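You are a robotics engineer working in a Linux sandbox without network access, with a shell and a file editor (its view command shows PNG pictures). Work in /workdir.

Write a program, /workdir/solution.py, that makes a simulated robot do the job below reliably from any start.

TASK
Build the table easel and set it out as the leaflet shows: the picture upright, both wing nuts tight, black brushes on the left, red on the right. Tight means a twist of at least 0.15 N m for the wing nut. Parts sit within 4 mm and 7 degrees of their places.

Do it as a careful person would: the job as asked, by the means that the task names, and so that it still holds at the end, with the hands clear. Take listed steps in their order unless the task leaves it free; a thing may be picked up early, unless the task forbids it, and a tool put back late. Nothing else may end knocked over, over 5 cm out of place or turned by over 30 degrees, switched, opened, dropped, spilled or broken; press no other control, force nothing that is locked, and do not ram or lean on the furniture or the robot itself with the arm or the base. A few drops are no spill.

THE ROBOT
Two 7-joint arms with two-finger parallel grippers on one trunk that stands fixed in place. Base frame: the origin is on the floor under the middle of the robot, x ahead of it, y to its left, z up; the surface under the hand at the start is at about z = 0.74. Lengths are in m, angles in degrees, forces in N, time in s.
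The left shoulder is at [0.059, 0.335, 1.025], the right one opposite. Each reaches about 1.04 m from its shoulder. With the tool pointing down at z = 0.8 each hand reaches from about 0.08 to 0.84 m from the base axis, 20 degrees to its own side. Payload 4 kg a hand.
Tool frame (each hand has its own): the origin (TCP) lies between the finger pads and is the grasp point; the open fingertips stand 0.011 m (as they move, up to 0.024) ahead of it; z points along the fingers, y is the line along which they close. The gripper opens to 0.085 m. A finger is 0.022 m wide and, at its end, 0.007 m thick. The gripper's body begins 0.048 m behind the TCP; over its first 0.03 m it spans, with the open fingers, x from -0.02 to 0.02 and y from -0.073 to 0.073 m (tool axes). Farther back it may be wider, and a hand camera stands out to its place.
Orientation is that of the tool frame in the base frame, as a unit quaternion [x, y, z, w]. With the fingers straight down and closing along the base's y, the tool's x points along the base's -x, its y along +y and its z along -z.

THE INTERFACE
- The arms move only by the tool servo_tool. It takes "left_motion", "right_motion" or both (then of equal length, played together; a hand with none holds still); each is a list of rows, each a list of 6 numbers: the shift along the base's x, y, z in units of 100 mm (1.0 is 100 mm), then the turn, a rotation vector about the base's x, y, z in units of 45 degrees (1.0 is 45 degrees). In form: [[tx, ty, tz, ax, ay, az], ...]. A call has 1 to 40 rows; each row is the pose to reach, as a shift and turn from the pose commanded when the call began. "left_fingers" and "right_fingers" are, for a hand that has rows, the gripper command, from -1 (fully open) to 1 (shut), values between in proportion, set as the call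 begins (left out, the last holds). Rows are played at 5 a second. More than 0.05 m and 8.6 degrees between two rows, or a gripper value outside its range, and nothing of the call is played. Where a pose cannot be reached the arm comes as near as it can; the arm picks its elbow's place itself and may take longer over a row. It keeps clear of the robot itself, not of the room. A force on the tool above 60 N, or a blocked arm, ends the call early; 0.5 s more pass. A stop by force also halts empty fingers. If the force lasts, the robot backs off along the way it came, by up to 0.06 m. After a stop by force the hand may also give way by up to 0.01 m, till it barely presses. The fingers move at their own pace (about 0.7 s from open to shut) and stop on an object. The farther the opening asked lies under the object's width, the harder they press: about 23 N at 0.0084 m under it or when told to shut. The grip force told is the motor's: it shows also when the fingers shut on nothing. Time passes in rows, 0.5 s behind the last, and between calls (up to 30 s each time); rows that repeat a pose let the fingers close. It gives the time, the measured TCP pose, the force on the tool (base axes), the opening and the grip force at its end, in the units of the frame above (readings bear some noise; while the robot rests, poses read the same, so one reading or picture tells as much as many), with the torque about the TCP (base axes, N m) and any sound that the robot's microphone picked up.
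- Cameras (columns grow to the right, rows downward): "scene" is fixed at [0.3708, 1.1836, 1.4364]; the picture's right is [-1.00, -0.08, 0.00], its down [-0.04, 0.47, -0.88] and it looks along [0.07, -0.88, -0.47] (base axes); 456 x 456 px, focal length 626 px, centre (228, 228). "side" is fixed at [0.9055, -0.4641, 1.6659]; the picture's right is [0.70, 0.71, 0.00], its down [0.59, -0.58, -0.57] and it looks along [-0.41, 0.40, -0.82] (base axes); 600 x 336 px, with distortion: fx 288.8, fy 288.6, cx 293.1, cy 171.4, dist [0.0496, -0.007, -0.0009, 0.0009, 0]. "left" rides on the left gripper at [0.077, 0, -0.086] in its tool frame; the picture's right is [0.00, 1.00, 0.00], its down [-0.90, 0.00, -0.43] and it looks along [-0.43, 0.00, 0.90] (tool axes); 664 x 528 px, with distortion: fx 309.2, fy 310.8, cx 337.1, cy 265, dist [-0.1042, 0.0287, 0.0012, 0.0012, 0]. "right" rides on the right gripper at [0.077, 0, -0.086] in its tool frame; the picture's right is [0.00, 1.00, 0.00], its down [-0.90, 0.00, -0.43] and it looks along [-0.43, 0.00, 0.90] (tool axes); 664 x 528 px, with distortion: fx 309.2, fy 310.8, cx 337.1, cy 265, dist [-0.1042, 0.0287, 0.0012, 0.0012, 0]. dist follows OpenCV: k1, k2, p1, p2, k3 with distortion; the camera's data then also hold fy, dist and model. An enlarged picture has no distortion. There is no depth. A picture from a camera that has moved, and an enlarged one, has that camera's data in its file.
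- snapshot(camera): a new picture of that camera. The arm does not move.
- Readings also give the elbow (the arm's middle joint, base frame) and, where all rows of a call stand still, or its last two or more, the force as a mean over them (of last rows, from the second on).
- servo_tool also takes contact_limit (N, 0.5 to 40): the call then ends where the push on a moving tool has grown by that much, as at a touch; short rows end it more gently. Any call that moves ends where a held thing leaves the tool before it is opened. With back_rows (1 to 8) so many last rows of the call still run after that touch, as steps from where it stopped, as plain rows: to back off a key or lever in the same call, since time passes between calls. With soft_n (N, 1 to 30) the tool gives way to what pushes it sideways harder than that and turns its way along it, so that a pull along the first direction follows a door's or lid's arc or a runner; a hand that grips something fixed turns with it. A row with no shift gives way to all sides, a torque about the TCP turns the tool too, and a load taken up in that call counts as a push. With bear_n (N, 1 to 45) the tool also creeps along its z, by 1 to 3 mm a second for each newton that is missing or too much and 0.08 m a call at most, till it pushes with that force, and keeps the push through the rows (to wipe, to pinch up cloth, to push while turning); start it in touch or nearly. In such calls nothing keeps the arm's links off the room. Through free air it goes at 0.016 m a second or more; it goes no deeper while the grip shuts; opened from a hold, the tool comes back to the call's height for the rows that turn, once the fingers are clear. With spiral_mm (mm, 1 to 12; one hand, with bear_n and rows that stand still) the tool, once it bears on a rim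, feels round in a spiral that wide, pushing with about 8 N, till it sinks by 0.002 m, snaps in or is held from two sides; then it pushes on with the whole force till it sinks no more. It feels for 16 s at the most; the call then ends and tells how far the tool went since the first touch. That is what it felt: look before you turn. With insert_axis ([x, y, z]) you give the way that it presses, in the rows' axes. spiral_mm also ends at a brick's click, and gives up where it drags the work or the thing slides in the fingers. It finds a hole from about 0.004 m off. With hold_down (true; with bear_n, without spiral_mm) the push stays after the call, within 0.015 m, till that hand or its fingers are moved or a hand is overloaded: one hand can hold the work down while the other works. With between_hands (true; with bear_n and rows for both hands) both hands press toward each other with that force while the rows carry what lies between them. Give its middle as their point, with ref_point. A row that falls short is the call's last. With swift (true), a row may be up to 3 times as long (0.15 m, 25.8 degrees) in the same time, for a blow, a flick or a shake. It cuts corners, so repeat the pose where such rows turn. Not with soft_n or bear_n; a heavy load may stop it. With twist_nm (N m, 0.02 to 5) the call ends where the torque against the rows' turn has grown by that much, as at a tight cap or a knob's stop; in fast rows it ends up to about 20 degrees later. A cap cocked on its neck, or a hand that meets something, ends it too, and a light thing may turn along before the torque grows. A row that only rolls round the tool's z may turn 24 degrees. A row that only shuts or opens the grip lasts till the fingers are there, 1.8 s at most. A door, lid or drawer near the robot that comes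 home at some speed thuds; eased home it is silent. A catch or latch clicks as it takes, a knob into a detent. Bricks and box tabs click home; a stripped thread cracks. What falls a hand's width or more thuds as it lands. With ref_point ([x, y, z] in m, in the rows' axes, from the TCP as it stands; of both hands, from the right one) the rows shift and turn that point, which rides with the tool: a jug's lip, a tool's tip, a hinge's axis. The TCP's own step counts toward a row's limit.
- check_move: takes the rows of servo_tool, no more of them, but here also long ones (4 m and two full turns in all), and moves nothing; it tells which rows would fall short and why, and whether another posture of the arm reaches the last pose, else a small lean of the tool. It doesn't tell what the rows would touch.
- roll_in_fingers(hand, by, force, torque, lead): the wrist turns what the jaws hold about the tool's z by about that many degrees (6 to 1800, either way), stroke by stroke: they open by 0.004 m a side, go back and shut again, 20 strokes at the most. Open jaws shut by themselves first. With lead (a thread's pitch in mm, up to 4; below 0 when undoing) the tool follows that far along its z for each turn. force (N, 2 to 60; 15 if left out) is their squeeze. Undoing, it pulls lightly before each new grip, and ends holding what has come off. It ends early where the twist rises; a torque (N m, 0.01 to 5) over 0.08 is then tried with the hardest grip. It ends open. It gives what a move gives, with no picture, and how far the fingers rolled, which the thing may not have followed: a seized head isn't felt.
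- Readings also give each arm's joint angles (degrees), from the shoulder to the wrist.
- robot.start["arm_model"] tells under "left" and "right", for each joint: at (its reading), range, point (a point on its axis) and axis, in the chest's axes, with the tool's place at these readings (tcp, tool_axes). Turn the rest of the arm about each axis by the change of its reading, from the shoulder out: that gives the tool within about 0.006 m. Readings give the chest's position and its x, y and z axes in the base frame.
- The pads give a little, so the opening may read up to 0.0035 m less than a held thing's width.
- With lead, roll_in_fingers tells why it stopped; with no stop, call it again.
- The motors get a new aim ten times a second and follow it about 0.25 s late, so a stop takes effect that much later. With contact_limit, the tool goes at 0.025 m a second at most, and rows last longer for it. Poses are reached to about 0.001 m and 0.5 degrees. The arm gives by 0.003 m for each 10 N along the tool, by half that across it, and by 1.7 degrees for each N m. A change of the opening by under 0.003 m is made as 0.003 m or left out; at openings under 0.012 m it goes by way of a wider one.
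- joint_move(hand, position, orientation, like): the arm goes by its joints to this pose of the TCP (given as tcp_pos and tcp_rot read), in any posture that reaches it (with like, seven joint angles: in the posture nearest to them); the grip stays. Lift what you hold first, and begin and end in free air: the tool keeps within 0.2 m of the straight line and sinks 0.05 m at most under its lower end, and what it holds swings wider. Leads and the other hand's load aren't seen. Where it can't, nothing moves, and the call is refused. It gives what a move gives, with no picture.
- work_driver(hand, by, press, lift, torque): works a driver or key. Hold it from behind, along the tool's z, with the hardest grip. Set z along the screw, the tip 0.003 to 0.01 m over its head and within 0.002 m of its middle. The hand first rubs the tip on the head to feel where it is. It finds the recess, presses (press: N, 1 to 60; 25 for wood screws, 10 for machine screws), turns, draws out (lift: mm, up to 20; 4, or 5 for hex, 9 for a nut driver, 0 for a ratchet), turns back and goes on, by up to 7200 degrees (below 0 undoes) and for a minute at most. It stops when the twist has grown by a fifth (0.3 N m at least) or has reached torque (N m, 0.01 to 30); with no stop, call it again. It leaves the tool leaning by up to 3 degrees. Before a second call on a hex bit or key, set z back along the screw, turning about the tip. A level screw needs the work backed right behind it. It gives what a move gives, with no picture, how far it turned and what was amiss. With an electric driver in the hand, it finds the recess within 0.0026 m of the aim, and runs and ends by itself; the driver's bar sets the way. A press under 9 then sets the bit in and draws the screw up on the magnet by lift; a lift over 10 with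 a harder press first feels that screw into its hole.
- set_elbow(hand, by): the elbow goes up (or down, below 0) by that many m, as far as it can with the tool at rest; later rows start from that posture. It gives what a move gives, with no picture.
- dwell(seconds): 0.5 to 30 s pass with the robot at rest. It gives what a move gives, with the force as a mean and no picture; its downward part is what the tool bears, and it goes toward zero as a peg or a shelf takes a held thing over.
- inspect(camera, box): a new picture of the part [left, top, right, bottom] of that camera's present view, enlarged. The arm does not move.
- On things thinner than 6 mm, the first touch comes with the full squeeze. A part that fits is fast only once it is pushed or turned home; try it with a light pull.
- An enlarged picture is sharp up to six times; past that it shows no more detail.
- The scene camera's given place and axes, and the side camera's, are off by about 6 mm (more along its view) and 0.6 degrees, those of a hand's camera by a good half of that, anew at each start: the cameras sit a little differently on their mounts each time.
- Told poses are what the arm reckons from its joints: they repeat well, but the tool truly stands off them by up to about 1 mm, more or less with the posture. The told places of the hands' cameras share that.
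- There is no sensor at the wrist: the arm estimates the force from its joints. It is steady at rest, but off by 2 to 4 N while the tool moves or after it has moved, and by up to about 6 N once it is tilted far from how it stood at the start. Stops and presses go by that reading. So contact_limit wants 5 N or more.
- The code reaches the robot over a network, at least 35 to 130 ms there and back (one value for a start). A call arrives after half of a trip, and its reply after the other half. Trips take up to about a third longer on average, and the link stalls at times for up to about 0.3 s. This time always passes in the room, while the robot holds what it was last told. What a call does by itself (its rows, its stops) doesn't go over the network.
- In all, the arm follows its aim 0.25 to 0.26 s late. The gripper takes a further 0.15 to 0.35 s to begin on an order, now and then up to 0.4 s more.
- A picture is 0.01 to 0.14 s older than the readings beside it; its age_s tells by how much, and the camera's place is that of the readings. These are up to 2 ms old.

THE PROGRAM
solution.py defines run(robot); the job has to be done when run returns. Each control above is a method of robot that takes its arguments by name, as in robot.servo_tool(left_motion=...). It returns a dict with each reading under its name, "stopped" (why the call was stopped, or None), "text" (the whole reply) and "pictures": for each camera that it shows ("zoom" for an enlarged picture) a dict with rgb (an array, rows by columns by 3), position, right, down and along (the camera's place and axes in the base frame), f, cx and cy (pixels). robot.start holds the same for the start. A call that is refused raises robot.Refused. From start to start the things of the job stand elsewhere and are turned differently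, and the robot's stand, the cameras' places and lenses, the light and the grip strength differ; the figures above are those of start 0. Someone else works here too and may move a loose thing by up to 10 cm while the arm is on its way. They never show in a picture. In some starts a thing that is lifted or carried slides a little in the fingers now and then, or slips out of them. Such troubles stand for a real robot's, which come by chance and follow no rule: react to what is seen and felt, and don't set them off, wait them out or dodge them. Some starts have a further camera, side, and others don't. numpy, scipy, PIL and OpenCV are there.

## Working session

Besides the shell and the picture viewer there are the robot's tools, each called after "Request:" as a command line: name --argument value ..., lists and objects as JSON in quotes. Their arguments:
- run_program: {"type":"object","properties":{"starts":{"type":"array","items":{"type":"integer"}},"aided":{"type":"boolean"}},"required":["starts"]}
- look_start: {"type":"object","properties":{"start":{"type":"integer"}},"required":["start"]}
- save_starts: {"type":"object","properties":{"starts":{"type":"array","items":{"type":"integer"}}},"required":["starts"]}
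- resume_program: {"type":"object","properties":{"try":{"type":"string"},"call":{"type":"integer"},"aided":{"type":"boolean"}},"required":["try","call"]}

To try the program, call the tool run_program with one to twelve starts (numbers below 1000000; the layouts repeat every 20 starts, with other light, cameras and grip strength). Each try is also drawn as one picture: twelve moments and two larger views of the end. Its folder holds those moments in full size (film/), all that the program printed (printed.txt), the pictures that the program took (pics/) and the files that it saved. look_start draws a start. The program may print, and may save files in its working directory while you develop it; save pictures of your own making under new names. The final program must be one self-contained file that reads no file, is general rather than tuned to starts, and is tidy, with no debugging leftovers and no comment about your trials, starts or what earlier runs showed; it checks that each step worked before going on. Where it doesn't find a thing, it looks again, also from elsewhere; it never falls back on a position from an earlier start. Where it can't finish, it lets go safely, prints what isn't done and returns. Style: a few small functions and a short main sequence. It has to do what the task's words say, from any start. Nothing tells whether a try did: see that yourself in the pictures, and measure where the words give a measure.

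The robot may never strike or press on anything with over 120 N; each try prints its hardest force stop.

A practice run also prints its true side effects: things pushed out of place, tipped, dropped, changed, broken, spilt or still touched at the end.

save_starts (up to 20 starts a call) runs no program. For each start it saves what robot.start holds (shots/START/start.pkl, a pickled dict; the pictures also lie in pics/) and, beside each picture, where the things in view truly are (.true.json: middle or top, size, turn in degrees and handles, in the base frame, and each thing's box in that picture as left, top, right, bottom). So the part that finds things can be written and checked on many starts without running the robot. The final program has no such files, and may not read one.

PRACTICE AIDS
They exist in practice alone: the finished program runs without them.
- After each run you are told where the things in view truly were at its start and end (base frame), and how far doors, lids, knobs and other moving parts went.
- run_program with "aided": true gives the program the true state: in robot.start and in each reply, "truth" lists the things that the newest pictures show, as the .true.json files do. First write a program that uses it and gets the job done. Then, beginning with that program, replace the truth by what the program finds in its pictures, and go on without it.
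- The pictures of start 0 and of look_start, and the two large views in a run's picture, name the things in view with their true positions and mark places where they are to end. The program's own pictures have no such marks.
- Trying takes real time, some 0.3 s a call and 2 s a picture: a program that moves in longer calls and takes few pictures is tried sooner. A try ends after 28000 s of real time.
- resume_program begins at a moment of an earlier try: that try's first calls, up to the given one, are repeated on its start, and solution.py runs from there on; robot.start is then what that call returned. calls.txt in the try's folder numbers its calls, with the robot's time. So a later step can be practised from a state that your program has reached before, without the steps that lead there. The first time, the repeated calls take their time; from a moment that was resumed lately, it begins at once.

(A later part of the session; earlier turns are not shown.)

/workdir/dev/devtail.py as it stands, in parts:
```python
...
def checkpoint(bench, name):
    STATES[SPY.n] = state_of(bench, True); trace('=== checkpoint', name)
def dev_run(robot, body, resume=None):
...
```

```bash
cd /workdir && sed -n 283,320p dev/e_hand.py; cat dev/d_parts.py; cat dev/log.sh
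```

```text
        least, found = min(gap(pose) - 1.5 * MM, 0.011), [pose] * bool(air(pose) > ROOM)
        for way in unit([Z, Z - X, Z - 0.2 * X, Z - pose[:3, 2], -pose[:3, 2], Z + 0.3 * Y, Z - 0.3 * Y]):
            for step in range(1, 27):
                out = moved(pose, 0.01 * step * way)
                if gap(out) < least:
                    break
                if step in (4, 8, 15, 26) and air(out) > ROOM and all(apart(out, other)[0] > 0.035 for other in found):
                    found.append(out)
        return found

    def swing(self, posture):
        """Moves the joints straight to the posture, a piece at a time."""
        for step in np.linspace(self.joints, posture, int(np.abs(posture - self.joints).max() / 50) + 2)[1:]:
            pose = self.chain.forward(step)[0][0]
            try:
                reply = self.robot.joint_move(hand=self.side, position=place_of(pose).tolist(), like=step.tolist(),
                                              orientation=Rotation.from_matrix(pose[:3, :3]).as_quat().tolist())
            except self.robot.Refused as refusal:
                trace('refused', refusal, self.joints, step)
                return str(refusal)
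            self.read(reply)
            self.pose = self.felt
            if reply['stopped']:
                return reply['stopped']
        return None

    def travel_to_easiest(self, goals, flaw=lambda goal: 0):
        """Goes to one of the goals; the earlier ones in the list are the better."""
        self.mind_surroundings()
        gap = self.gap_finder(SLIDE)
        goals = [goal for goal in goals if gap(goal) > ROOM]
        costs = [self.chain.effort([goal], self.joints) + 0.03 * rank + 3 * flaw(goal) for rank, goal in enumerate(goals)]
        for rank in np.argsort(costs)[:min(5, np.isfinite(costs).sum())]:
            route = self.best_route(goals[rank])
            if route:
                return self.drive(*route)
        raise Trouble('there is no room for the hand')



# ----------------------------------------------------------------------------------------------
# The kit, in mm. Each part's frame has x away from the robot, y to the left and z up as it is laid out.
# ----------------------------------------------------------------------------------------------
TABLE = 0.74
SIDES = {'right': -1, 'left': 1}
SOCKETS = shift(0.0572, 0, 0.055) @ ry(11)      # the top of the leaning block, in the base's frame
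FOOT = SOCKETS @ shift(z=-0.030)                # midway between the feet of the uprights
STUD = shift(z=0.226)                           # the tip of an upright's screw
CAMERA = shift(0.077, 0, -0.086) @ turn([-19.93, -19.93, 88.4])
FULL_OPENING = 0.0853
TIPS = [0, 1, 5, 6]                             # which of the gripper's boxes are the fingers' ends


def at(x=0.0, y=0.0, z=0.0):
    """A shift given in mm."""
    return shift(x * MM, y * MM, z * MM)


def base_shape():
    shape = Shape(8).block((-100, -150, 0), (100, 150, 18.4)).block((-21, -85, -40), (21, 85, 0), SOCKETS)
    for side in (-1, 1):
        shape.square(0, 60 * side, 0, 18.6, SOCKETS)
        shape.block((0, 128.2 * side - 14, 18), (90, 128.2 * side + 14, 53.6))
        shape.ring(18, 128.2 * side, 53.6, 5.4, count=12).ring(72, 128.2 * side, 53.6, 5.4, count=12)
        shape.ring(-62.2, 112.2 * side, 27.8, 22.7).ring(-62.2, 112.2 * side, 27.8, 26)
        for yaw in range(0, 360, 45):
            shape.solid((23.5, -9, 18), (24.5, 9, 27.5), at(-62.2, 112.2 * side) @ rz(yaw))
        for low, high in (((24, 20), (28, 56)), ((-28, 20), (-24, 56)), ((-28, 56), (28, 60))):
            shape.block((*low, 18.4), (*high, 24), at(-64.2) @ rz(90 - 90 * side), foot=True)
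    return shape


def tray_shape(front, holder_x, holder_size):
    shape = Shape(10).solid((front, -115, 0), (front + 300, 115, 6))
    for inset in (0, 5):
        x0, x1, y = front + inset, front + 300 - inset, 115 - inset
        shape.outline([(x0, -y, 9.6), (x1, -y, 9.6), (x1, y, 9.6), (x0, y, 9.6)])
    for x in (front, front + 295):
        shape.solid((x, -115, 0), (x + 5, 115, 10))
    for y in (-115, 110):
        shape.solid((front, y, 0), (front + 300, y + 5, 10))
    width, length, height = holder_size
    return shape.block((holder_x - width / 2, -length / 2, 6), (holder_x + width / 2, length / 2, height))


def wood_tray_shape():
    shape = tray_shape(-165, 108, (32.8, 168, 32.5))
    for x in (40, 62):
        shape.solid((x, -62, 6), (x + 8, -38, 25.5)).solid((x, 38, 6), (x + 8, 62, 25.5))
    for y in (-35, 35):
        shape.solid((-81, y - 5, 6), (-45, y + 5, 14)).solid((-136, y - 5, 6), (-120, y + 5, 13))
    return shape


def small_tray_shape():
    shape = tray_shape(-156, 117, (30, 200, 37.5))
    for y in (25, 75):
        shape.solid((-60, y - 7, 6), (-36, y + 7, 23)).solid((-65, -y - 4, 6), (-57, -y + 4, 14))
    return shape


def stud_shape(count):
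    """The screw on top of an upright, about its tip."""
    shape = Shape().ring(0, 0, 0, 2.05, count=count).ring(0, 0, -1, 2.95, count=count, soft=True)
    return shape.rod((0, 0, -10), (0, 0, -1.5), 2.95, count=count // 2).solid((-1.4, -1.4, -21), (1.4, 1.4, 0))


def upright_shape():
    shape = Shape(8).block((-9, -9, 0), (9, 9, 201), foot=True).solid((-7, -7, 201), (7, 7, 205))
    shape.outline([(-7, -7, 205), (7, -7, 205), (7, 7, 205), (-7, 7, 205)])
    for side in (rz(0), rz(90), rz(180), rz(270)):
        shape.edge((9, -9, 0), (9, 9, 0), X, frame=side, count=8)
    return shape.ring(0, 0, 0, 3.1, frame=at(-9, 0, 50) @ ry(-90), count=12).include(stud_shape(8), STUD)


def peg_shape():
    shape = Shape().rod((-13, 0, 0), (-1, 0, 0), 7).rod((5, 0, 0), (22, 0, 0), 3).solid((-16, -5, -5), (0, 5, 5))
    shape.ring(0, 0, -0.2, 7, frame=ry(90), soft=True).ring(0, 0, 15.45, 6.6, frame=ry(-90), soft=True)
    return shape.ring(0, 0, 25.2, 2.5, frame=ry(90), count=16, soft=True).solid((0, -2, -2), (25, 2, 2))


def slider_shape(length, thickness, lip):
    """The ledge or the clamp bar: a slat with two square holes and a lip along its front."""
    shape = Shape(6).block((-24, -length / 2, 0), (24, length / 2, thickness), foot=True)
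    shape.block((-24, -length / 2, lip[0]), (-20, length / 2, lip[1]))
    return shape.square(7, 60, thickness, 19.2).square(7, -60, thickness, 19.2)


def rail_shape():
    return Shape(6).block((-12, -80, 0), (12, 80, 10), foot=True).ring(0, 60, 10, 3.66).ring(0, -60, 10, 3.66)


def nut_shape():
    shape = Shape(2).rod((0, 0, 1), (0, 0, 8), 7, count=5).solid((-4.5, -4.5, 0), (4.5, 4.5, 9))
    shape.ring(0, 0, 0, 6.9, face=-Z, wall=True).ring(0, 0, 9, 6.9, wall=True).ring(0, 0, 9, 2.7, count=8)
    wing = np.array([(7, 2), (13, 5), (16, 15.3), (15.3, 17.2), (13, 18.1), (10, 18), (8.2, 16.5), (5.8, 9)])
    for side in (rz(0), rz(180)):
        shape.solid((-2, 8.5, 6), (2, 13.5, 17), side)
        for a, b in zip(wing, wing[1:]):
            count = int(np.ceil(np.linalg.norm(b - a) / 1.5))
            shape.edge((2, *a), (2, *b), X, frame=side, count=count).edge((-2, *a), (-2, *b), -X, frame=side, count=count)
    return shape


def pot_shape():
    shape = Shape().ring(0, 0, 42, 22, count=36).ring(0, 0, 42, 20, count=36).rod((0, 0, 4), (0, 0, 38), 22)
    for yaw in (0, 45, 90, 135):
        shape.solid((-20, -8.4, 0), (20, 8.4, 41), rz(yaw))
    return shape


def brush_shape():
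    shape = Shape().rod((0, 0, 4), (0, 0, 35), 4.0, 4.46, count=8).rod((0, 0, 35), (0, 0, 60), 4.46, 4.8, count=6)
    shape.rod((0, 0, 60), (0, 0, 85), 4.8, 5.3, count=6).rod((0, 0, 85), (0, 0, 110), 5.3, 4.9, count=6)
    return shape.ring(0, 0, 0.3, 3.9, face=-Z, count=16, wall=True).solid((-3, -3, 0), (3, 3, 168))


SHAPES = {
    'base': base_shape(), 'wood tray': wood_tray_shape(), 'small tray': small_tray_shape(),
    'upright': upright_shape(), 'peg': peg_shape(), 'ledge': slider_shape(190, 16, (16, 23)),
    'picture': Shape(6).block((-6, -74, 0), (6, 74, 105), foot=True), 'clamp bar': slider_shape(170, 14.2, (-7, 0)),
    'head rail': rail_shape(), 'washer': Shape().ring(0, 0, 2, 9, count=32).ring(0, 0, 2, 3.4).solid((-6, -6, 0), (6, 6, 2)),
    'nut': nut_shape(), 'palette': Shape(5).block((-23, -55, 0), (23, 55, 16), foot=True), 'pot': pot_shape(),
    'brush': brush_shape(),
}

# Where the parts are packed, in their tray's frame.
PACKED = {
    'wood tray': [('upright', at(108, -60, 6)), ('upright', at(108, 60, 6)), ('ledge', at(0, 0, 6)),
                  ('picture', at(55, 0, 6)), ('clamp bar', at(-65, 0, 14.4)), ('head rail', at(-128, 0, 13))],
    'small tray': [('peg', at(-62, 75, 21)), ('peg', at(-62, 25, 21)), ('washer', at(-61, -25, 15)),
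                   ('washer', at(-61, -75, 15)), ('palette', at(0, 0, 6))]
                  + [('brush', at(117, y, 6)) for y in (75, 25, -25, -75)],
}

# The ways in which a loose part may lie, the handiest first: its middle over the origin and its length along y.
RESTS = {
    'upright': [at(0, 113, 9) @ rx(90) @ rz(roll) for roll in (-90, 0, 180, 90)],
    'peg': [at(0, -4.5, 7) @ rz(90), at(z=16) @ ry(-90)],
    'ledge': [at(), at(-11, 0, 24) @ ry(90), at(11, 0, 24) @ ry(-90), at(z=19.5) @ ry(171)],
    'picture': [at(), at(-52.5, 0, 6) @ ry(90), at(52.5, 0, 6) @ ry(-90)],
    'clamp bar': [at(z=3.7) @ ry(9), at(-4, 0, 24) @ ry(90), at(4, 0, 24) @ ry(-90), at(z=14.2) @ ry(180)],
    'head rail': [at(), at(-5, 0, 12) @ ry(90)],
    'washer': [at()],
    'nut': [at()] + [at(-9, 0, 7) @ ry(90) @ rz(roll) for roll in (-19, 19)] + [at(-7, 0, 11.4) @ ry(124)],
    'palette': [at(), at(-8, 0, 23) @ ry(90), at(z=16) @ ry(180)],
    'pot': [at(), at(-21, 0, 22) @ ry(90), at(z=42) @ ry(180)],
    'brush': [at(0, 84, 5) @ rx(90)],
}
LEANS = {'upright': 30, 'peg': 30, 'ledge': 10, 'clamp bar': 10, 'head rail': 20, 'nut': 28, 'palette': 10, 'pot': 15, 'brush': 20}
FOOTPRINTS = {'upright': (18, 226), 'peg': (14, 40), 'ledge': (48, 190), 'picture': (105, 148), 'clamp bar': (48, 170),
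              'head rail': (24, 160), 'washer': (18, 18), 'nut': (26, 26), 'palette': (46, 110), 'pot': (44, 44),
              'brush': (10, 168)}

# The logarithms of red over green and of green over blue.
CHROMAS = {'nut': (0.16, 0.5), 'pot': (-0.42, -0.22), 'clamp bar': (0.34, 0.22), 'peg': (0.34, 0.22),
           'upright': (0.28, 0.42), 'ledge': (0.28, 0.42), 'head rail': (0.28, 0.42)}


def finger_tip(opening):
    """How far the fingertips stand ahead of the TCP, in mm."""
    return np.sqrt(57 ** 2 - (opening / MM / 2 - 5) ** 2) - 32.7


@functools.lru_cache(maxsize=None)
def gripper_boxes(opening):
    """The gripper, its camera and the wrist in the tool's frame."""
    half, tip, shape = opening / MM / 2, finger_tip(opening), Shape()
    lean = np.degrees(np.arcsin((half - 5) / 57))
    for side in (rz(0), rz(180)):
        shape.solid((-11, half, tip - 38), (11, half + 7.3, tip), side)
        shape.solid((-8, half + 7, tip - 38), (8, half + 13.5, tip - 5), side)
        shape.solid((-14, half + 3, tip - 58), (14, half + 31, tip - 39), side)
        shape.solid((-19.5, -6, -6), (19.5, 6, 62), side @ at(0, 12.7, -77) @ rx(-lean))
        shape.solid((-14, -7, -48), (14, 8, 0), side @ at(0, half + 26, tip - 49) @ rx(36 - 0.85 * lean))
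    shape.solid((-20, -37, -92), (20, 37, -48)).solid((-55, -20, -128), (-20, 20, -78)).solid((63, -22, -122), (100, 22, -80))
    shape.solid((-38, -38, -150), (38, 38, -90)).solid((-45, -45, -345), (45, 45, -150))
    return shape.solid((45, -47, -185), (75, 47, -150)).boxes


def pad_shape(opening):
    half, tip = opening / MM / 2, finger_tip(opening)
    shape = Shape(4)
    for side in (rz(0), rz(180)):
        shape.block((-11.3, half, tip - 37), (11.3, half + 7.1, tip - 0.2), side, foot=True)
    return shape
#!/bin/bash
# log.sh run [pattern]: the run's log without the routine lines
grep -v "  upright <\|^ *[~^]*$\|^    " /workdir/runs/$1*/log.txt | grep -E "${2:-.}" | cut -c1-${W:-230}
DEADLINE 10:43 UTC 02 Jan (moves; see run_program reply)
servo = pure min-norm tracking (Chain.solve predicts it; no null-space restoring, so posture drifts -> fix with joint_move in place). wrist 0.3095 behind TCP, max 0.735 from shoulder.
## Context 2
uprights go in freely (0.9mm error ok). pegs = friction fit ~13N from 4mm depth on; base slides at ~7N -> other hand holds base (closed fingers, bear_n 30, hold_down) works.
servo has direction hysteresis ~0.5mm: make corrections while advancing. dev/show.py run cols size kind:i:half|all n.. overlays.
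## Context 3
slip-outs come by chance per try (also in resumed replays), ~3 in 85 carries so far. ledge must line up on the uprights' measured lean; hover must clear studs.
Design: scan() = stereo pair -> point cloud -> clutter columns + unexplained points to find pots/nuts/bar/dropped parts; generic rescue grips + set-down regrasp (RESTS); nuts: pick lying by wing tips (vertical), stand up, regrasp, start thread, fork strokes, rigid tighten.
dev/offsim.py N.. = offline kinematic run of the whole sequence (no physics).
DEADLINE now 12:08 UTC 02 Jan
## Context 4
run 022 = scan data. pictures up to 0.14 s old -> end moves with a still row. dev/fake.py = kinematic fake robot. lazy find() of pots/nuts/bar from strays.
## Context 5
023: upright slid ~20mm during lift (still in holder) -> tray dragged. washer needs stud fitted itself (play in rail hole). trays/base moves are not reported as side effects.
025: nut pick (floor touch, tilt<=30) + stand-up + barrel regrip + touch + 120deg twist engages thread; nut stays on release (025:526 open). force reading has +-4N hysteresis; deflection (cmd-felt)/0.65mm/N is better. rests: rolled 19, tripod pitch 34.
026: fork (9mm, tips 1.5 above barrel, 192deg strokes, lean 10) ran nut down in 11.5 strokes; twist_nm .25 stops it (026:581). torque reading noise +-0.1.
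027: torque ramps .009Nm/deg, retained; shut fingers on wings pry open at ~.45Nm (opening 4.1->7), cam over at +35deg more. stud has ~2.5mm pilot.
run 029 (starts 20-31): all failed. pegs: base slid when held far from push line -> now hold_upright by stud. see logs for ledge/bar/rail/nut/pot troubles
```

```bash
cd /workdir && cat dev/b_view.py dev/c_kin.py; cat dev/show.py
```

```text
# ----------------------------------------------------------------------------------------------
# Pictures, and fitting shapes to the edges in them
# ----------------------------------------------------------------------------------------------
class View:
    """A picture with its lens. mount holds the correction of its camera's told pose."""

    def __init__(self, picture, mount, screens=NO_BOXES):
        self.rgb = np.asarray(picture['rgb'])
        self.size = self.rgb.shape[1::-1]
        self.focal = np.array([picture['f'], picture.get('fy', picture['f'])])
        self.centre = np.array([picture['cx'], picture['cy']]) - 0.5
        self.dist = np.array(picture.get('dist', np.zeros(5)), float)
        self.told = shift(*picture['position'])
        axes = np.array([picture[key] for key in ('right', 'down', 'along')], float).T
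        self.told[:3, :3] = Rotation.from_matrix(axes).as_matrix()
        self.mount = mount
        self.screens = screens
        self.tone = cv2.GaussianBlur(np.log(self.rgb.astype(np.float32) + 25), (0, 0), 0.8)

    @property
    def pose(self):
        return self.told @ nudge(self.mount)

    def grey(self):
        """The colour that most of the picture's plain, light surfaces have."""
        colours = self.rgb[::4, ::4].reshape(-1, 3) + 4.0
        plain = (colours.max(axis=1) < 1.3 * colours.min(axis=1)) & (colours.min(axis=1) > 60)
        return np.median(colours[plain] if plain.any() else colours, axis=0)

    def project(self, points):
        """Pixels of points of the base frame; far outside the picture for those behind the camera."""
        local = carry(inv(self.pose), points)
        depth = np.maximum(local[..., 2], 1e-3)
        x, y = np.clip(local[..., 0] / depth, -2, 2), np.clip(local[..., 1] / depth, -2, 2)
        k1, k2, p1, p2, k3 = self.dist
        r2 = x * x + y * y
        gain = 1 + r2 * (k1 + r2 * (k2 + r2 * k3))
        bent = (x * gain + 2 * p1 * x * y + p2 * (r2 + 2 * x * x), y * gain + p1 * (r2 + 2 * y * y) + 2 * p2 * x * y)
        return np.stack(bent, -1) * self.focal + self.centre

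    def rays(self, pixels):
        lens = np.array([[self.focal[0], 0, self.centre[0]], [0, self.focal[1], self.centre[1]], [0, 0, 1]])
        flat = cv2.undistortPoints(np.array(pixels, float).reshape(-1, 1, 2), lens, self.dist)[:, 0]
        return unit(np.c_[flat, np.ones(len(flat))] @ self.pose[:3, :3].T)

    def inside(self, pixels, border=3):
        return np.all((pixels >= border) & (pixels < np.array(self.size) - 1 - border), axis=-1)

    def sample(self, image, pixels):
        """The image's values at an array of pixels of two or three dimensions."""
        grid = np.asarray(pixels, np.float32)
        grid = grid[None] if grid.ndim == 2 else grid
        values = cv2.remap(image, grid[..., 0], grid[..., 1], cv2.INTER_LINEAR, borderMode=cv2.BORDER_REPLICATE)
        return values[0] if np.ndim(pixels) == 2 else values

    def contour(self, shape, pose, screens=NO_BOXES):
        """The shape's edge points that this view shows: points and tangents in the shape's frame."""
        eye = place_of(self.pose)
        points, tangents, facing = shape.contour(carry(inv(pose), eye))
        world = carry(pose, points)
        index = np.flatnonzero(facing & self.inside(self.project(world)))
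        index = index[~hidden(eye, world[index], np.concatenate([pose @ shape.boxes, self.screens, screens]))]
        return points[index], tangents[index]

    def trace(self, pose, points, tangents):
        """Pixels of edge points, the edges' normals in the picture, and the pixels that a mm makes there."""
        pixels = self.project(carry(pose, points))
        along = unit(self.project(carry(pose, points + 0.2 * MM * tangents)) - pixels)
        scale = self.focal[0] * MM / np.linalg.norm(carry(pose, points) - place_of(self.pose), axis=-1)
        return pixels, along[..., ::-1] * (1, -1), scale

    def find_edges(self, pixels, normals, reach):
        """Looks along each normal for the edge that is strongest and near: its offset in pixels and its strength."""
        span = int(np.ceil(np.max(reach, initial=2))) + 2
        steps = np.arange(-span, span + 0.1, 0.5)
        line = pixels[:, None] + steps[None, :, None] * normals[:, None]
        along = (normals[:, ::-1] * (1, -1))[:, None]
        profile = sum(self.sample(self.tone, line + k * along) for k in (-1.5, 0, 1.5)) / 3
        slope = np.linalg.norm(profile[:, 4:] - profile[:, :-4], axis=2)
        steps = steps[3:-3]
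        left, middle, right = slope[:, :-2], slope[:, 1:-1], slope[:, 2:]
        peak = (middle >= left) & (middle > right) & (np.abs(steps) <= reach[:, None])
        merit = peak * np.minimum(middle, 0.35) * np.exp(-0.5 * (steps / (0.7 * reach[:, None])) ** 2)
        best = np.arange(len(pixels)), merit.argmax(axis=1)
        bend = np.minimum(left[best] - 2 * middle[best] + right[best], -1e-6)
        offset = steps[best[1]] + np.clip(0.25 * (left[best] - right[best]) / bend, -0.5, 0.5)
        return offset, middle[best] * peak[best]

    def contrast(self, shape, pose, changes, blur, screens=NO_BOXES):
        """How well the picture's edges, give or take blur mm, suit the shape at each pose @ change."""
        points, tangents = self.contour(shape, pose, screens)
        if len(points) < 8:
            return np.zeros(len(changes))
        pick = np.unique(np.linspace(0, len(points) - 1, 160).astype(int))
        ends = np.stack([points[pick], points[pick] + MM * tangents[pick]])
        gap = max(1.0, blur * np.median(self.trace(pose, points, tangents)[2]))
        scores = []
        for some in np.array_split(pose @ changes, len(changes) // 2000 + 1):
            pixels, ahead = self.project(np.einsum('mij,enj->emni', some[:, :3, :3], ends) + some[:, None, :3, 3])
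            across = unit(ahead - pixels)[..., ::-1] * (gap, -gap)
            step = np.linalg.norm(self.sample(self.tone, pixels + across) - self.sample(self.tone, pixels - across), axis=2)
            scores.append((np.minimum(step, 0.45) * self.inside(pixels)).mean(axis=1))
        return np.concatenate(scores) / 0.45


def grid(*ranges):
    """Small poses: every mix of the six ranges (half width, step), as for nudge; None leaves one out."""
    axes = [np.arange(-r[0], r[0] + 1e-6, r[1]) if r else [0.0] for r in ranges + (None,) * (6 - len(ranges))]
    mixes = np.stack(np.meshgrid(*axes), -1).reshape(-1, 6)
    poses = np.tile(np.eye(4), (len(mixes), 1, 1))
    poses[:, :3, :3] = Rotation.from_rotvec(mixes[:, 3:], degrees=True).as_matrix()
    poses[:, :3, 3] = mixes[:, :3] * MM
    return poses


def candidates(views, shape, pose, changes, blur, screens=NO_BOXES, count=3):
    """The few distinct poses among pose @ changes that suit the views best, each with a score from 0 to 1."""
    scores = np.mean([view.contrast(shape, pose, changes, blur, screens) for view in views], axis=0)
    corners = np.einsum('mij,nj->mni', changes[:, :3], np.c_[corners_of(shape.boxes[:2]), np.ones(8 * len(shape.boxes[:2]))])
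    found = []
    while len(found) < count and scores.max() >= 0:
        best = scores.argmax()
        found.append((pose @ changes[best], scores[best]))
        scores[np.linalg.norm(corners - corners[best], axis=2).max(axis=1) < 2.5 * blur * MM] = -1
    return found


def search(views, shape, pose, changes, blur, screens=NO_BOXES):
    return candidates(views, shape, pose, changes, blur, screens, 1)[0]


def edge_errors(view, shape, pose, reach, screens):
    """How far the picture's edges lie off the shape's, in mm, and how that changes with its pose, the camera's and its size."""
    points, tangents = view.contour(shape, pose, screens)
    if len(points) < 2:
        return np.zeros(0), np.zeros((0, 13)), np.zeros(0), np.zeros(0, bool)
    pixels, normals, scale = view.trace(pose, points, tangents)
    offset, strength = view.find_edges(pixels, normals, np.maximum(reach * scale, 2))
    steps = [nudge(step) for step in 0.01 * np.eye(6)]
    poses = [pose @ step for step in steps] + [view.pose @ inv(step) @ inv(view.pose) @ pose for step in steps]
    middle, growth = points.mean(axis=0), 1 + 0.01 * MM / np.linalg.norm(points.std(axis=0))
    poses.append(pose @ shift(*middle) @ np.diag([growth, growth, growth, 1]) @ shift(*-middle))
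    slopes = np.stack([((view.project(carry(other, points)) - pixels) * normals).sum(axis=1) for other in poses], 1)
    return offset / scale, 100 * slopes / scale[:, None], np.hypot(0.12, 0.3 / scale), strength > 0.05


def refine(views, shape, pose, spread, reaches=(3, 2, 1, 0.7), screens=NO_BOXES, fingers=None):
    """Fits the pose to the views' edges; spread is how far off it may be, in mm and degrees, as for nudge.

    Given the shape of the fingers in the views, it fits the mount that they share too. Gives the pose and
    the share of the shape's edges that the views bear out."""
    spread = np.maximum(np.r_[spread, np.repeat((3, 0.5), 3) * bool(fingers), 0.2], 1e-3)
    total, support = np.zeros(13), 0.0
    for reach in reaches:
        found = [edge_errors(view, shape, pose @ nudge(total[:6]), reach, screens) for view in views]
        for view in views if fingers else ():
            found.append(edge_errors(view, fingers, view.told @ inv(CAMERA), reach, NO_BOXES))
            found[-1][1][:, [0, 1, 2, 3, 4, 5, 12]] = 0
        errors, slopes, noise, seen = map(np.concatenate, zip(*found))
        if len(errors) < 6:
            return pose, 0.0
        trust = seen / noise ** 2 * min(1, 60 * len(views) / len(errors))
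        step = np.zeros(13)
        for width in [0.7] * 3 + [0.3] * 5:
            weights = trust / (1 + ((errors - slopes @ step) / np.maximum(width * reach, 1.5 * noise)) ** 2) ** 2
            step = np.linalg.solve(slopes.T @ (slopes * weights[:, None]) + np.diag(spread ** -2),
                                   slopes.T @ (weights * errors) - total / spread ** 2)
        total[:12] += step[:12]
        if fingers:
            views[0].mount += step[6:12]
        support = np.mean(seen & (np.abs(errors - slopes @ step) < 0.25 + 1.5 * noise))
    return pose @ nudge(total[:6]), support


def backing(views, shape, pose, rival, screens):
    """The share of the shape's edges that the views bear out, among those that a rival pose would have elsewhere."""
    errors, slopes, noise, seen = map(np.concatenate, zip(*[edge_errors(view, shape, pose, 0.7, screens) for view in views]))
    change = inv(pose) @ rival
    telling = np.abs(slopes[:, :6] @ np.r_[place_of(change) / MM, turn_of(change)]) > 1
    return (seen & (np.abs(errors) < 0.25 + 1.5 * noise))[telling].sum() / max(telling.sum(), 10)


def relocate(views, shape, pose, spread, changes, screens=NO_BOXES):
    """Like refine, but it also tries whether the shape has made one of the changes."""
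    best, support = refine(views, shape, pose, spread, screens=screens)
    for guess, _ in candidates(views, shape, pose, changes, 1.2, screens) if support < 0.97 else ():
        other, better = refine(views, shape, guess, spread, (2, 1, 0.7), screens)
        if better > support and backing(views, shape, other, best, screens) > backing(views, shape, best, other, screens) + 0.25:
            best, support = other, better
    return best, support


def stereo(first, second):
    """The points that two views from a small step apart show sharply: rows of place, and colour over the table's grey."""
    way = carry(inv(first.pose), place_of(second.pose))
    down = unit(np.cross(Z, way))
    pixels = np.stack(np.meshgrid(np.arange(-380, 380), np.arange(-380, 380), [300]), -1)[:, :, 0]
    rays = pixels / 300 @ np.array([unit(way), down, np.cross(unit(way), down)]) @ first.pose[:3, :3].T
    spots = [view.project(place_of(view.pose) + rays) for view in (first, second)]
    tones = [view.sample(view.tone, spot) for view, spot in zip((first, second), spots)]
    matcher = cv2.StereoSGBM_create(0, 80, 5, 600, 2400, 1, 31, 15, 80, 1, cv2.STEREO_SGBM_MODE_HH)
    shifts = matcher.compute(*[np.clip((tone - 3.2) * 104, 0, 255).astype(np.uint8) for tone in tones]) / 16
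    grain = cv2.blur(np.abs(tones[0] - np.roll(tones[0], 2, axis=1)).max(axis=2), (5, 5))
    sure = (shifts > 8) & (cv2.morphologyEx(shifts, cv2.MORPH_GRADIENT, np.ones((5, 5))) < 1.2) & first.inside(spots[0], 6)
    sure &= grain > 0.06
    points = place_of(first.pose) + rays[sure] * 300 * np.linalg.norm(way) / shifts[sure][:, None]
    colours = (first.sample(first.rgb, spots[0])[sure] + 4.0) / first.grey
    return np.c_[points, colours][second.inside(second.project(points), 6) & (distance_to(first.screens, points) > 0.04)]
# ----------------------------------------------------------------------------------------------
# The arm's joints
# ----------------------------------------------------------------------------------------------
WRIST = 0.3095      # how far the wrist lies behind the TCP
JOINT_STIFFNESS = np.array([900, 600, 600, 600, 500, 500, 500])     # N m a radian
BEARABLE = 12.0     # the most strain that a way is planned with
EASY_RANGE = np.array([(-125, -60, -135, 2, -175, -10, -175), (125, 126, 135, 145, 175, 117, 175)])


class Chain:
    """Kinematics of one arm, worked for many postures at once."""

    def __init__(self, start, side):
        model = start['arm_model'][side]
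        chest = shift(*start['chest position'])
        chest[:3, :3] = np.array(start['chest axes']).T
        self.at = np.array(model['at'])
        self.low, self.high = np.array(model['range']).T
        self.low, self.high = np.maximum(self.low, EASY_RANGE[0]), np.minimum(self.high, EASY_RANGE[1])
        self.points = carry(chest, model['point'])
        self.axes = unit(np.array(model['axis']) @ chest[:3, :3].T)
        self.tool = chest @ shift(*model['tcp'])
        self.tool[:3, :3] = Rotation.from_matrix(chest[:3, :3] @ np.array(model['tool_axes']).T).as_matrix()
        self.column = self.points[1] - np.outer((0, 0.08, 0.16), Z)
        self.avoid = self.column * (1, -1, 1)       # points along the other arm
        self.tops = np.zeros((0, 3))                # the tops of tall things
        spread = np.random.default_rng(0).uniform(-1, 1, (48, 7))
        self.seeds = (0, 30, 0, 80, 0, 60, 0) + spread * (70, 20, 90, 25, 130, 25, 170)

    def forward(self, postures):
        """The tool's poses, and the joints' places and axes."""
        angles = np.radians(np.atleast_2d(postures) - self.at)
        poses = np.tile(np.eye(4), (len(angles), 1, 1))
        places, axes = [], []
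        for point, axis, angle in zip(self.points, self.axes, angles.T):
            places.append(poses[:, :3, :3] @ point + poses[:, :3, 3])
            axes.append(poses[:, :3, :3] @ axis)
            skew = np.cross(np.eye(3), axis)
            turned = np.eye(3) + np.sin(angle)[:, None, None] * skew + (1 - np.cos(angle))[:, None, None] * (skew @ skew)
            poses[:, :3, :3] = poses[:, :3, :3] @ turned
            poses[:, :3, 3] = places[-1] - poses[:, :3, :3] @ point
        return poses @ self.tool, np.stack(places, 1), np.stack(axes, 1)

    def solve(self, goal, postures, rounds=14):
        """Each posture moved as little as need be to bring the tool to the goal, and whether that worked."""
        postures = np.array(postures, float)
        for _ in range(rounds):
            poses, places, axes = self.forward(postures)
            twist = Rotation.from_matrix(goal[:3, :3] @ poses[:, :3, :3].transpose(0, 2, 1)).as_rotvec()
            error = np.c_[goal[:3, 3] - poses[:, :3, 3], 0.3 * twist]
            if np.abs(error).max() < 0.1 * MM:
                break
            jacobian = np.concatenate([np.cross(axes, poses[:, None, :3, 3] - places), 0.3 * axes], 2)
            square = jacobian.transpose(0, 2, 1) @ jacobian + 1e-4 * np.eye(6)
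            step = np.degrees(jacobian @ np.linalg.solve(square, error[..., None]))[..., 0]
            postures += step / np.maximum(1, np.abs(step).max(axis=1, keepdims=True) / 35)
        return postures, np.linalg.norm(error, axis=1) < 1 * MM

    def give(self, posture, force):
        """How far a force on the tool pushes it aside, as the joints yield."""
        pose, places, axes = (values[0] for values in self.forward(posture))
        levers = np.cross(axes, place_of(pose) - places)
        return (levers @ force / JOINT_STIFFNESS) @ levers

    def limbs(self, postures):
        """Points along the arm from the shoulder to the gripper; the sixth is the elbow."""
        places = self.forward(postures)[1][:, [1, 3, 5, 6]]
        steps = [np.linspace(places[:, k], places[:, k + 1], count, endpoint=False) for k, count in enumerate((5, 4, 2))]
        return np.concatenate(steps + [places[None, :, 3]]).transpose(1, 0, 2)

    def strain(self, postures):
        """A cost for postures: joints near their ends, an elbow low or swung inward, the other arm or things near."""
        room = np.minimum(postures - self.low, self.high - postures)
        limbs = self.limbs(postures)
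        inward = (self.points[0, 1] - limbs[:, 5, 1]) * np.sign(self.points[0, 1])
        gap, over = (np.linalg.norm(some[:, :, None] - others, axis=3).min(axis=(1, 2), initial=1)
                     for some, others in ((limbs, self.avoid), (limbs[:, 5:10], self.tops)))
        excess = np.c_[2 - room / 12, (6 - room) / 1.2, (1.3 - limbs[:, 5, 2]) / 0.14, (inward - 0.1) / 0.12,
                       (0.19 - gap) / 0.04, (0.135 - gap) / 0.003, (0.12 - over) / 0.014]
        return (np.maximum(0, excess) ** 2).sum(axis=1)

    def track(self, postures, poses, limit=BEARABLE):
        """Where postures end up as the tool is servoed through the poses, and the most strain on the way."""
        postures = np.array(postures, float, ndmin=2)
        worst = np.zeros(len(postures))
        for pose in poses:
            going = np.isfinite(worst)
            if going.any():
                postures[going], reached = self.solve(pose, postures[going])
                strain = np.maximum(worst[going], self.strain(postures[going]))
                worst[going] = np.where(reached & (strain < limit), strain, np.inf)
        return postures, worst

    def may_reach(self, poses):
        """A quick test: is the wrist neither too near to the shoulder nor too far from it?"""
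        distances = np.linalg.norm(np.array([carry(pose, -WRIST * Z) for pose in poses]) - self.points[1], axis=1)
        return 0.25 < distances.min() and distances.max() < 0.735

    def postures_for(self, poses, near):
        """Unlike postures at the first pose from which the tool can go through the others, each with its cost."""
        first = wrap(self.solve(poses[0], np.vstack([near, self.seeds]), rounds=22)[0])
        costs = self.track(first, path_through(poses, 0.1, 20))[1] + np.abs(first - near) @ (3, 3, 2, 2, 1, 1, 1) / 500
        found = []
        while np.isfinite(costs.min()) and len(found) < 3:
            found.append((costs.min(), first[costs.argmin()]))
            costs[np.abs(first - found[-1][1]).max(axis=1) < 50] = np.inf
        return found

    def effort(self, poses, near):
        """The cost of going through the poses in the best posture."""
        found = self.may_reach(poses) and self.postures_for(poses, near)
        return found[0][0] if found else np.inf
# show.py run cols zoom kind[:i]|all n1 n2 ... : views with the model overlay, cropped about a part
exec(open('/workdir/dev/tools.py').read())
D=load_run(sys.argv[1]); cols=int(sys.argv[2]); size=int(sys.argv[3]); what=sys.argv[4]; ims=[]
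for a in sys.argv[5:]:
    plain=a.endswith('p'); n=int(a.rstrip('p'))
    v=view_at(D,n); later=[l for l in D['looks'] if l['n']>n]
    b=bench_at(D,v.state); k=1
    if what!='all':
        kind,i,half=(what.split(':')+['0','40'])[:3] if what.count(':')<2 else what.split(':')
        p=b.all(kind)[int(i)]; c=v.project(corners_of(p.boxes).mean(0)[None])[0]; r=float(half)*MM*v.focal[0]/np.linalg.norm(corners_of(p.boxes).mean(0)-place_of(v.pose))
        k=size/(2*r)
    else: k=size/v.size[0]
    k=min(k,8)
    im=cv2.resize(np.ascontiguousarray(v.rgb[:,:,::-1]),None,fx=k,fy=k,interpolation=cv2.INTER_CUBIC)
    if not plain:
      for p in b.parts:
        P,T=v.contour(p.shape,p.pose,b.screens(p))
        for u,w in v.project(carry(p.pose,P)): cv2.circle(im,(int(round(((u+.5)*k-.5)*16)),int(round(((w+.5)*k-.5)*16))),14,(255,0,255),-1,cv2.LINE_AA,4)
    if what!='all': im=cv2.getRectSubPix(im,(size,size),tuple(map(float,c*k)))
    cv2.putText(im,str(n),(4,14),0,.5,(0,255,255),1); ims.append(im)
sheet(ims,cols)
```

```bash
cd /workdir && grep -n "checkpoint\|TROUBLE" runs/029_start31/log.txt | cut -c1-140 | awk -F: '{print $2}' | paste -sd'|' | sed 's/=== checkpoint//g' | fold -w 220; W=200 dev/log.sh 029_start31 "fork|stroke|tighten|  nut " | head -80
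```

```text
[48 82s]  survey|[61 110s]  hover upright|[81 141s]  done upright|[96 163s]  hover upright|[109 181s]  done upright|[127 217s]  hover peg|[128 218s] TROUBLE peg there is no room to hold the base|[128 218s]  trouble|[133 
222s]  hover peg|[134 223s] TROUBLE peg there is no room to hold the base|[134 223s]  trouble|[141 242s]  set down peg|[155 263s]  hover peg|[200 322s]  done peg|[213 343s]  hover peg|[251 389s]  done peg|[271 429s]  hov
er ledge|[302 476s] TROUBLE ledge the ledge stuck on its way|[302 476s]  trouble|[308 481s]  hover ledge|[342 536s]  done ledge|[354 555s]  hover picture|[369 572s]  done picture|[381 593s]  hover clamp bar|[397 613s]  d
one clamp bar|[409 633s]  hover head rail|[421 647s]  done head rail|[429 665s] TROUBLE washer the washer is not where it was|[429 665s]  trouble|[445 690s]  hover washer|[462 713s]  done washer|[474 734s]  hover washer|
[491 756s]  done washer|[521 822s]  set down nut|[536 846s]  hover nut|[665 1060s]  done nut|[686 1109s]  set down nut|[698 1127s]  hover nut|[825 1347s]  done nut|[840 1368s]  hover palette|[851 1379s]  done palette|[89
3 1494s] TROUBLE pot the pot is not where it was|[893 1494s]  trouble|[1036 1776s] TROUBLE pot there is no clear way for the arm|[1036 1776s]  trouble|[1039 1812s] TROUBLE pot there is no clear way for the arm|[1039 1812
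s]  trouble|[1042 1847s] TROUBLE pot there is no clear way for the arm|[1042 1847s]  trouble|[1045 1882s] TROUBLE pot there is no clear way for the arm|[1045 1882s]  trouble|[1048 1918s] TROUBLE pot there is no clear way
 for the arm|[1048 1918s]  trouble|[1051 1954s] TROUBLE pot there is no clear way for the arm|[1051 1954s]  trouble|[1054 1989s] TROUBLE pot there is no clear way for the arm|[1054 1989s]  trouble|[1057 2025s] TROUBLE po
t there is no clear way for the arm|[1057 2025s]  trouble|[1060 2060s] TROUBLE pot there is no clear way for the arm|[1060 2060s]  trouble|[1063 2096s] TROUBLE pot there is no clear way for the arm|[1063 2096s]  trouble|
[1066 2131s] TROUBLE pot there is no clear way for the arm|[1066 2131s]  trouble|[1069 2167s] TROUBLE pot there is no clear way for the arm|[1069 2167s]  trouble|[1072 2202s] TROUBLE pot there is no clear way for the arm
|[1072 2202s]  trouble|[1075 2238s] TROUBLE pot there is no clear way for the arm|[1075 2238s]  trouble
[553 871s] fork 2.6 right 12
[558 882s]   nut <1.7 2.2 -0.2|0.0 0.0 0.3> 0.926
[563 891s] stroke None 135 17.3
[565 892s]   nut <-0.0 2.4 -0.0|-0.0 -0.0 1.0> 0.891
[569 903s] stroke None 210 17.5
[571 904s]   nut <0.7 -1.4 -0.0|-0.0 0.0 1.0> 0.859
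[575 915s] stroke None 210 17.5
[577 916s]   nut <0.0 0.6 -0.0|0.0 -0.0 0.1> 0.879
[581 928s] stroke None 209 16.8
[583 929s]   nut <0.1 0.5 0.0|-0.0 0.0 -1.0> 0.857
[587 940s] stroke None 208 16.8
[589 941s]   nut <0.2 -0.0 -0.0|0.0 -0.0 -1.3> 0.846
[593 951s] stroke None 208 17.3
[595 953s]   nut <0.3 0.1 0.0|0.0 0.0 -1.1> 0.89
[599 962s] stroke met 86.3 16.8
[601 963s]   nut <-0.5 0.4 0.0|0.0 0.0 -3.1> 0.883
[615 976s] tighten False 55 -0.197 14.4 14.9
[620 982s] stroke None 92.7 17.5
[622 984s]   nut <0.5 -0.4 0.0|-0.0 -0.0 0.2> 0.912
[626 994s] stroke None 209 16.8
[628 996s]   nut <0.3 -1.2 -0.0|0.0 0.0 -2.0> 0.901
[632 1006s] stroke None 207 16.8
[634 1007s]   nut <0.3 -1.3 0.0|0.0 -0.0 0.1> 0.879
[638 1018s] stroke None 209 17.3
[640 1019s]   nut <-0.0 -1.2 -0.0|0.0 0.0 -1.2> 0.846
[644 1030s] stroke None 208 17.3
[646 1031s]   nut <0.1 -0.6 0.0|-0.0 -0.0 0.4> 0.879
[650 1042s] stroke met 208 16.3
[652 1043s]   nut <-0.6 3.4 0.0|-0.0 -0.0 0.9> 0.868
[663 1057s] tighten True 39.4 0.425 14.4 13.7
[715 1154s] fork 1.83 right 8
[720 1165s]   nut <0.5 2.5 1.9|0.0 -0.0 2.6> 0.84
[725 1175s] stroke None 92.5 17.5
[727 1177s]   nut <-0.2 1.1 0.0|-0.0 -0.0 0.5> 0.903
[731 1187s] stroke None 210 17.5
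[733 1188s]   nut <0.1 1.3 0.0|0.0 0.0 -0.0> 0.903
[737 1199s] stroke None 209 16.8
[739 1201s]   nut <-0.3 -0.3 0.0|0.0 -0.0 -1.6> 0.903
[743 1211s] stroke met 115 16.8
[745 1212s]   nut <0.0 0.6 0.0|0.0 0.0 -1.8> 0.894
[759 1225s] tighten False 54.8 0.0539 14.4 14.9
[764 1237s] stroke None 245 17.5
[766 1238s]   nut <-0.2 0.3 0.0|0.0 -0.0 -0.7> 0.914
[770 1248s] stroke None 209 16.8
[772 1249s]   nut <-0.1 -1.0 -0.0|-0.0 0.0 -0.9> 0.914
[776 1261s] stroke None 208 16.8
[778 1263s]   nut <0.2 0.3 -0.0|0.0 -0.0 -1.5> 0.903
[782 1273s] stroke None 207 17.3
[784 1274s]   nut <0.1 0.0 0.0|0.0 0.0 -1.3> 0.925
[788 1285s] stroke None 208 17.3
[790 1286s]   nut <-0.0 -0.8 0.0|0.0 -0.0 -0.5> 0.892
[794 1297s] stroke None 208 17.5
[796 1298s]   nut <-0.0 1.5 0.0|-0.0 -0.0 -0.3> 0.892
[800 1309s] stroke None 209 17.3
[802 1310s]   nut <-0.5 0.4 0.0|-0.0 0.0 -0.4> 0.892
[806 1321s] stroke None 208 13.7
[808 1322s]   nut <-0.2 -0.4 0.0|0.0 0.0 -7.5> 0.912
[812 1333s] stroke None 201 31.9
[814 1334s]   nut <0.1 0.1 0.0|0.0 0.0 70.9> 0.892
[823 1344s] tighten True 28.3 0.874 14.4 14.9
```

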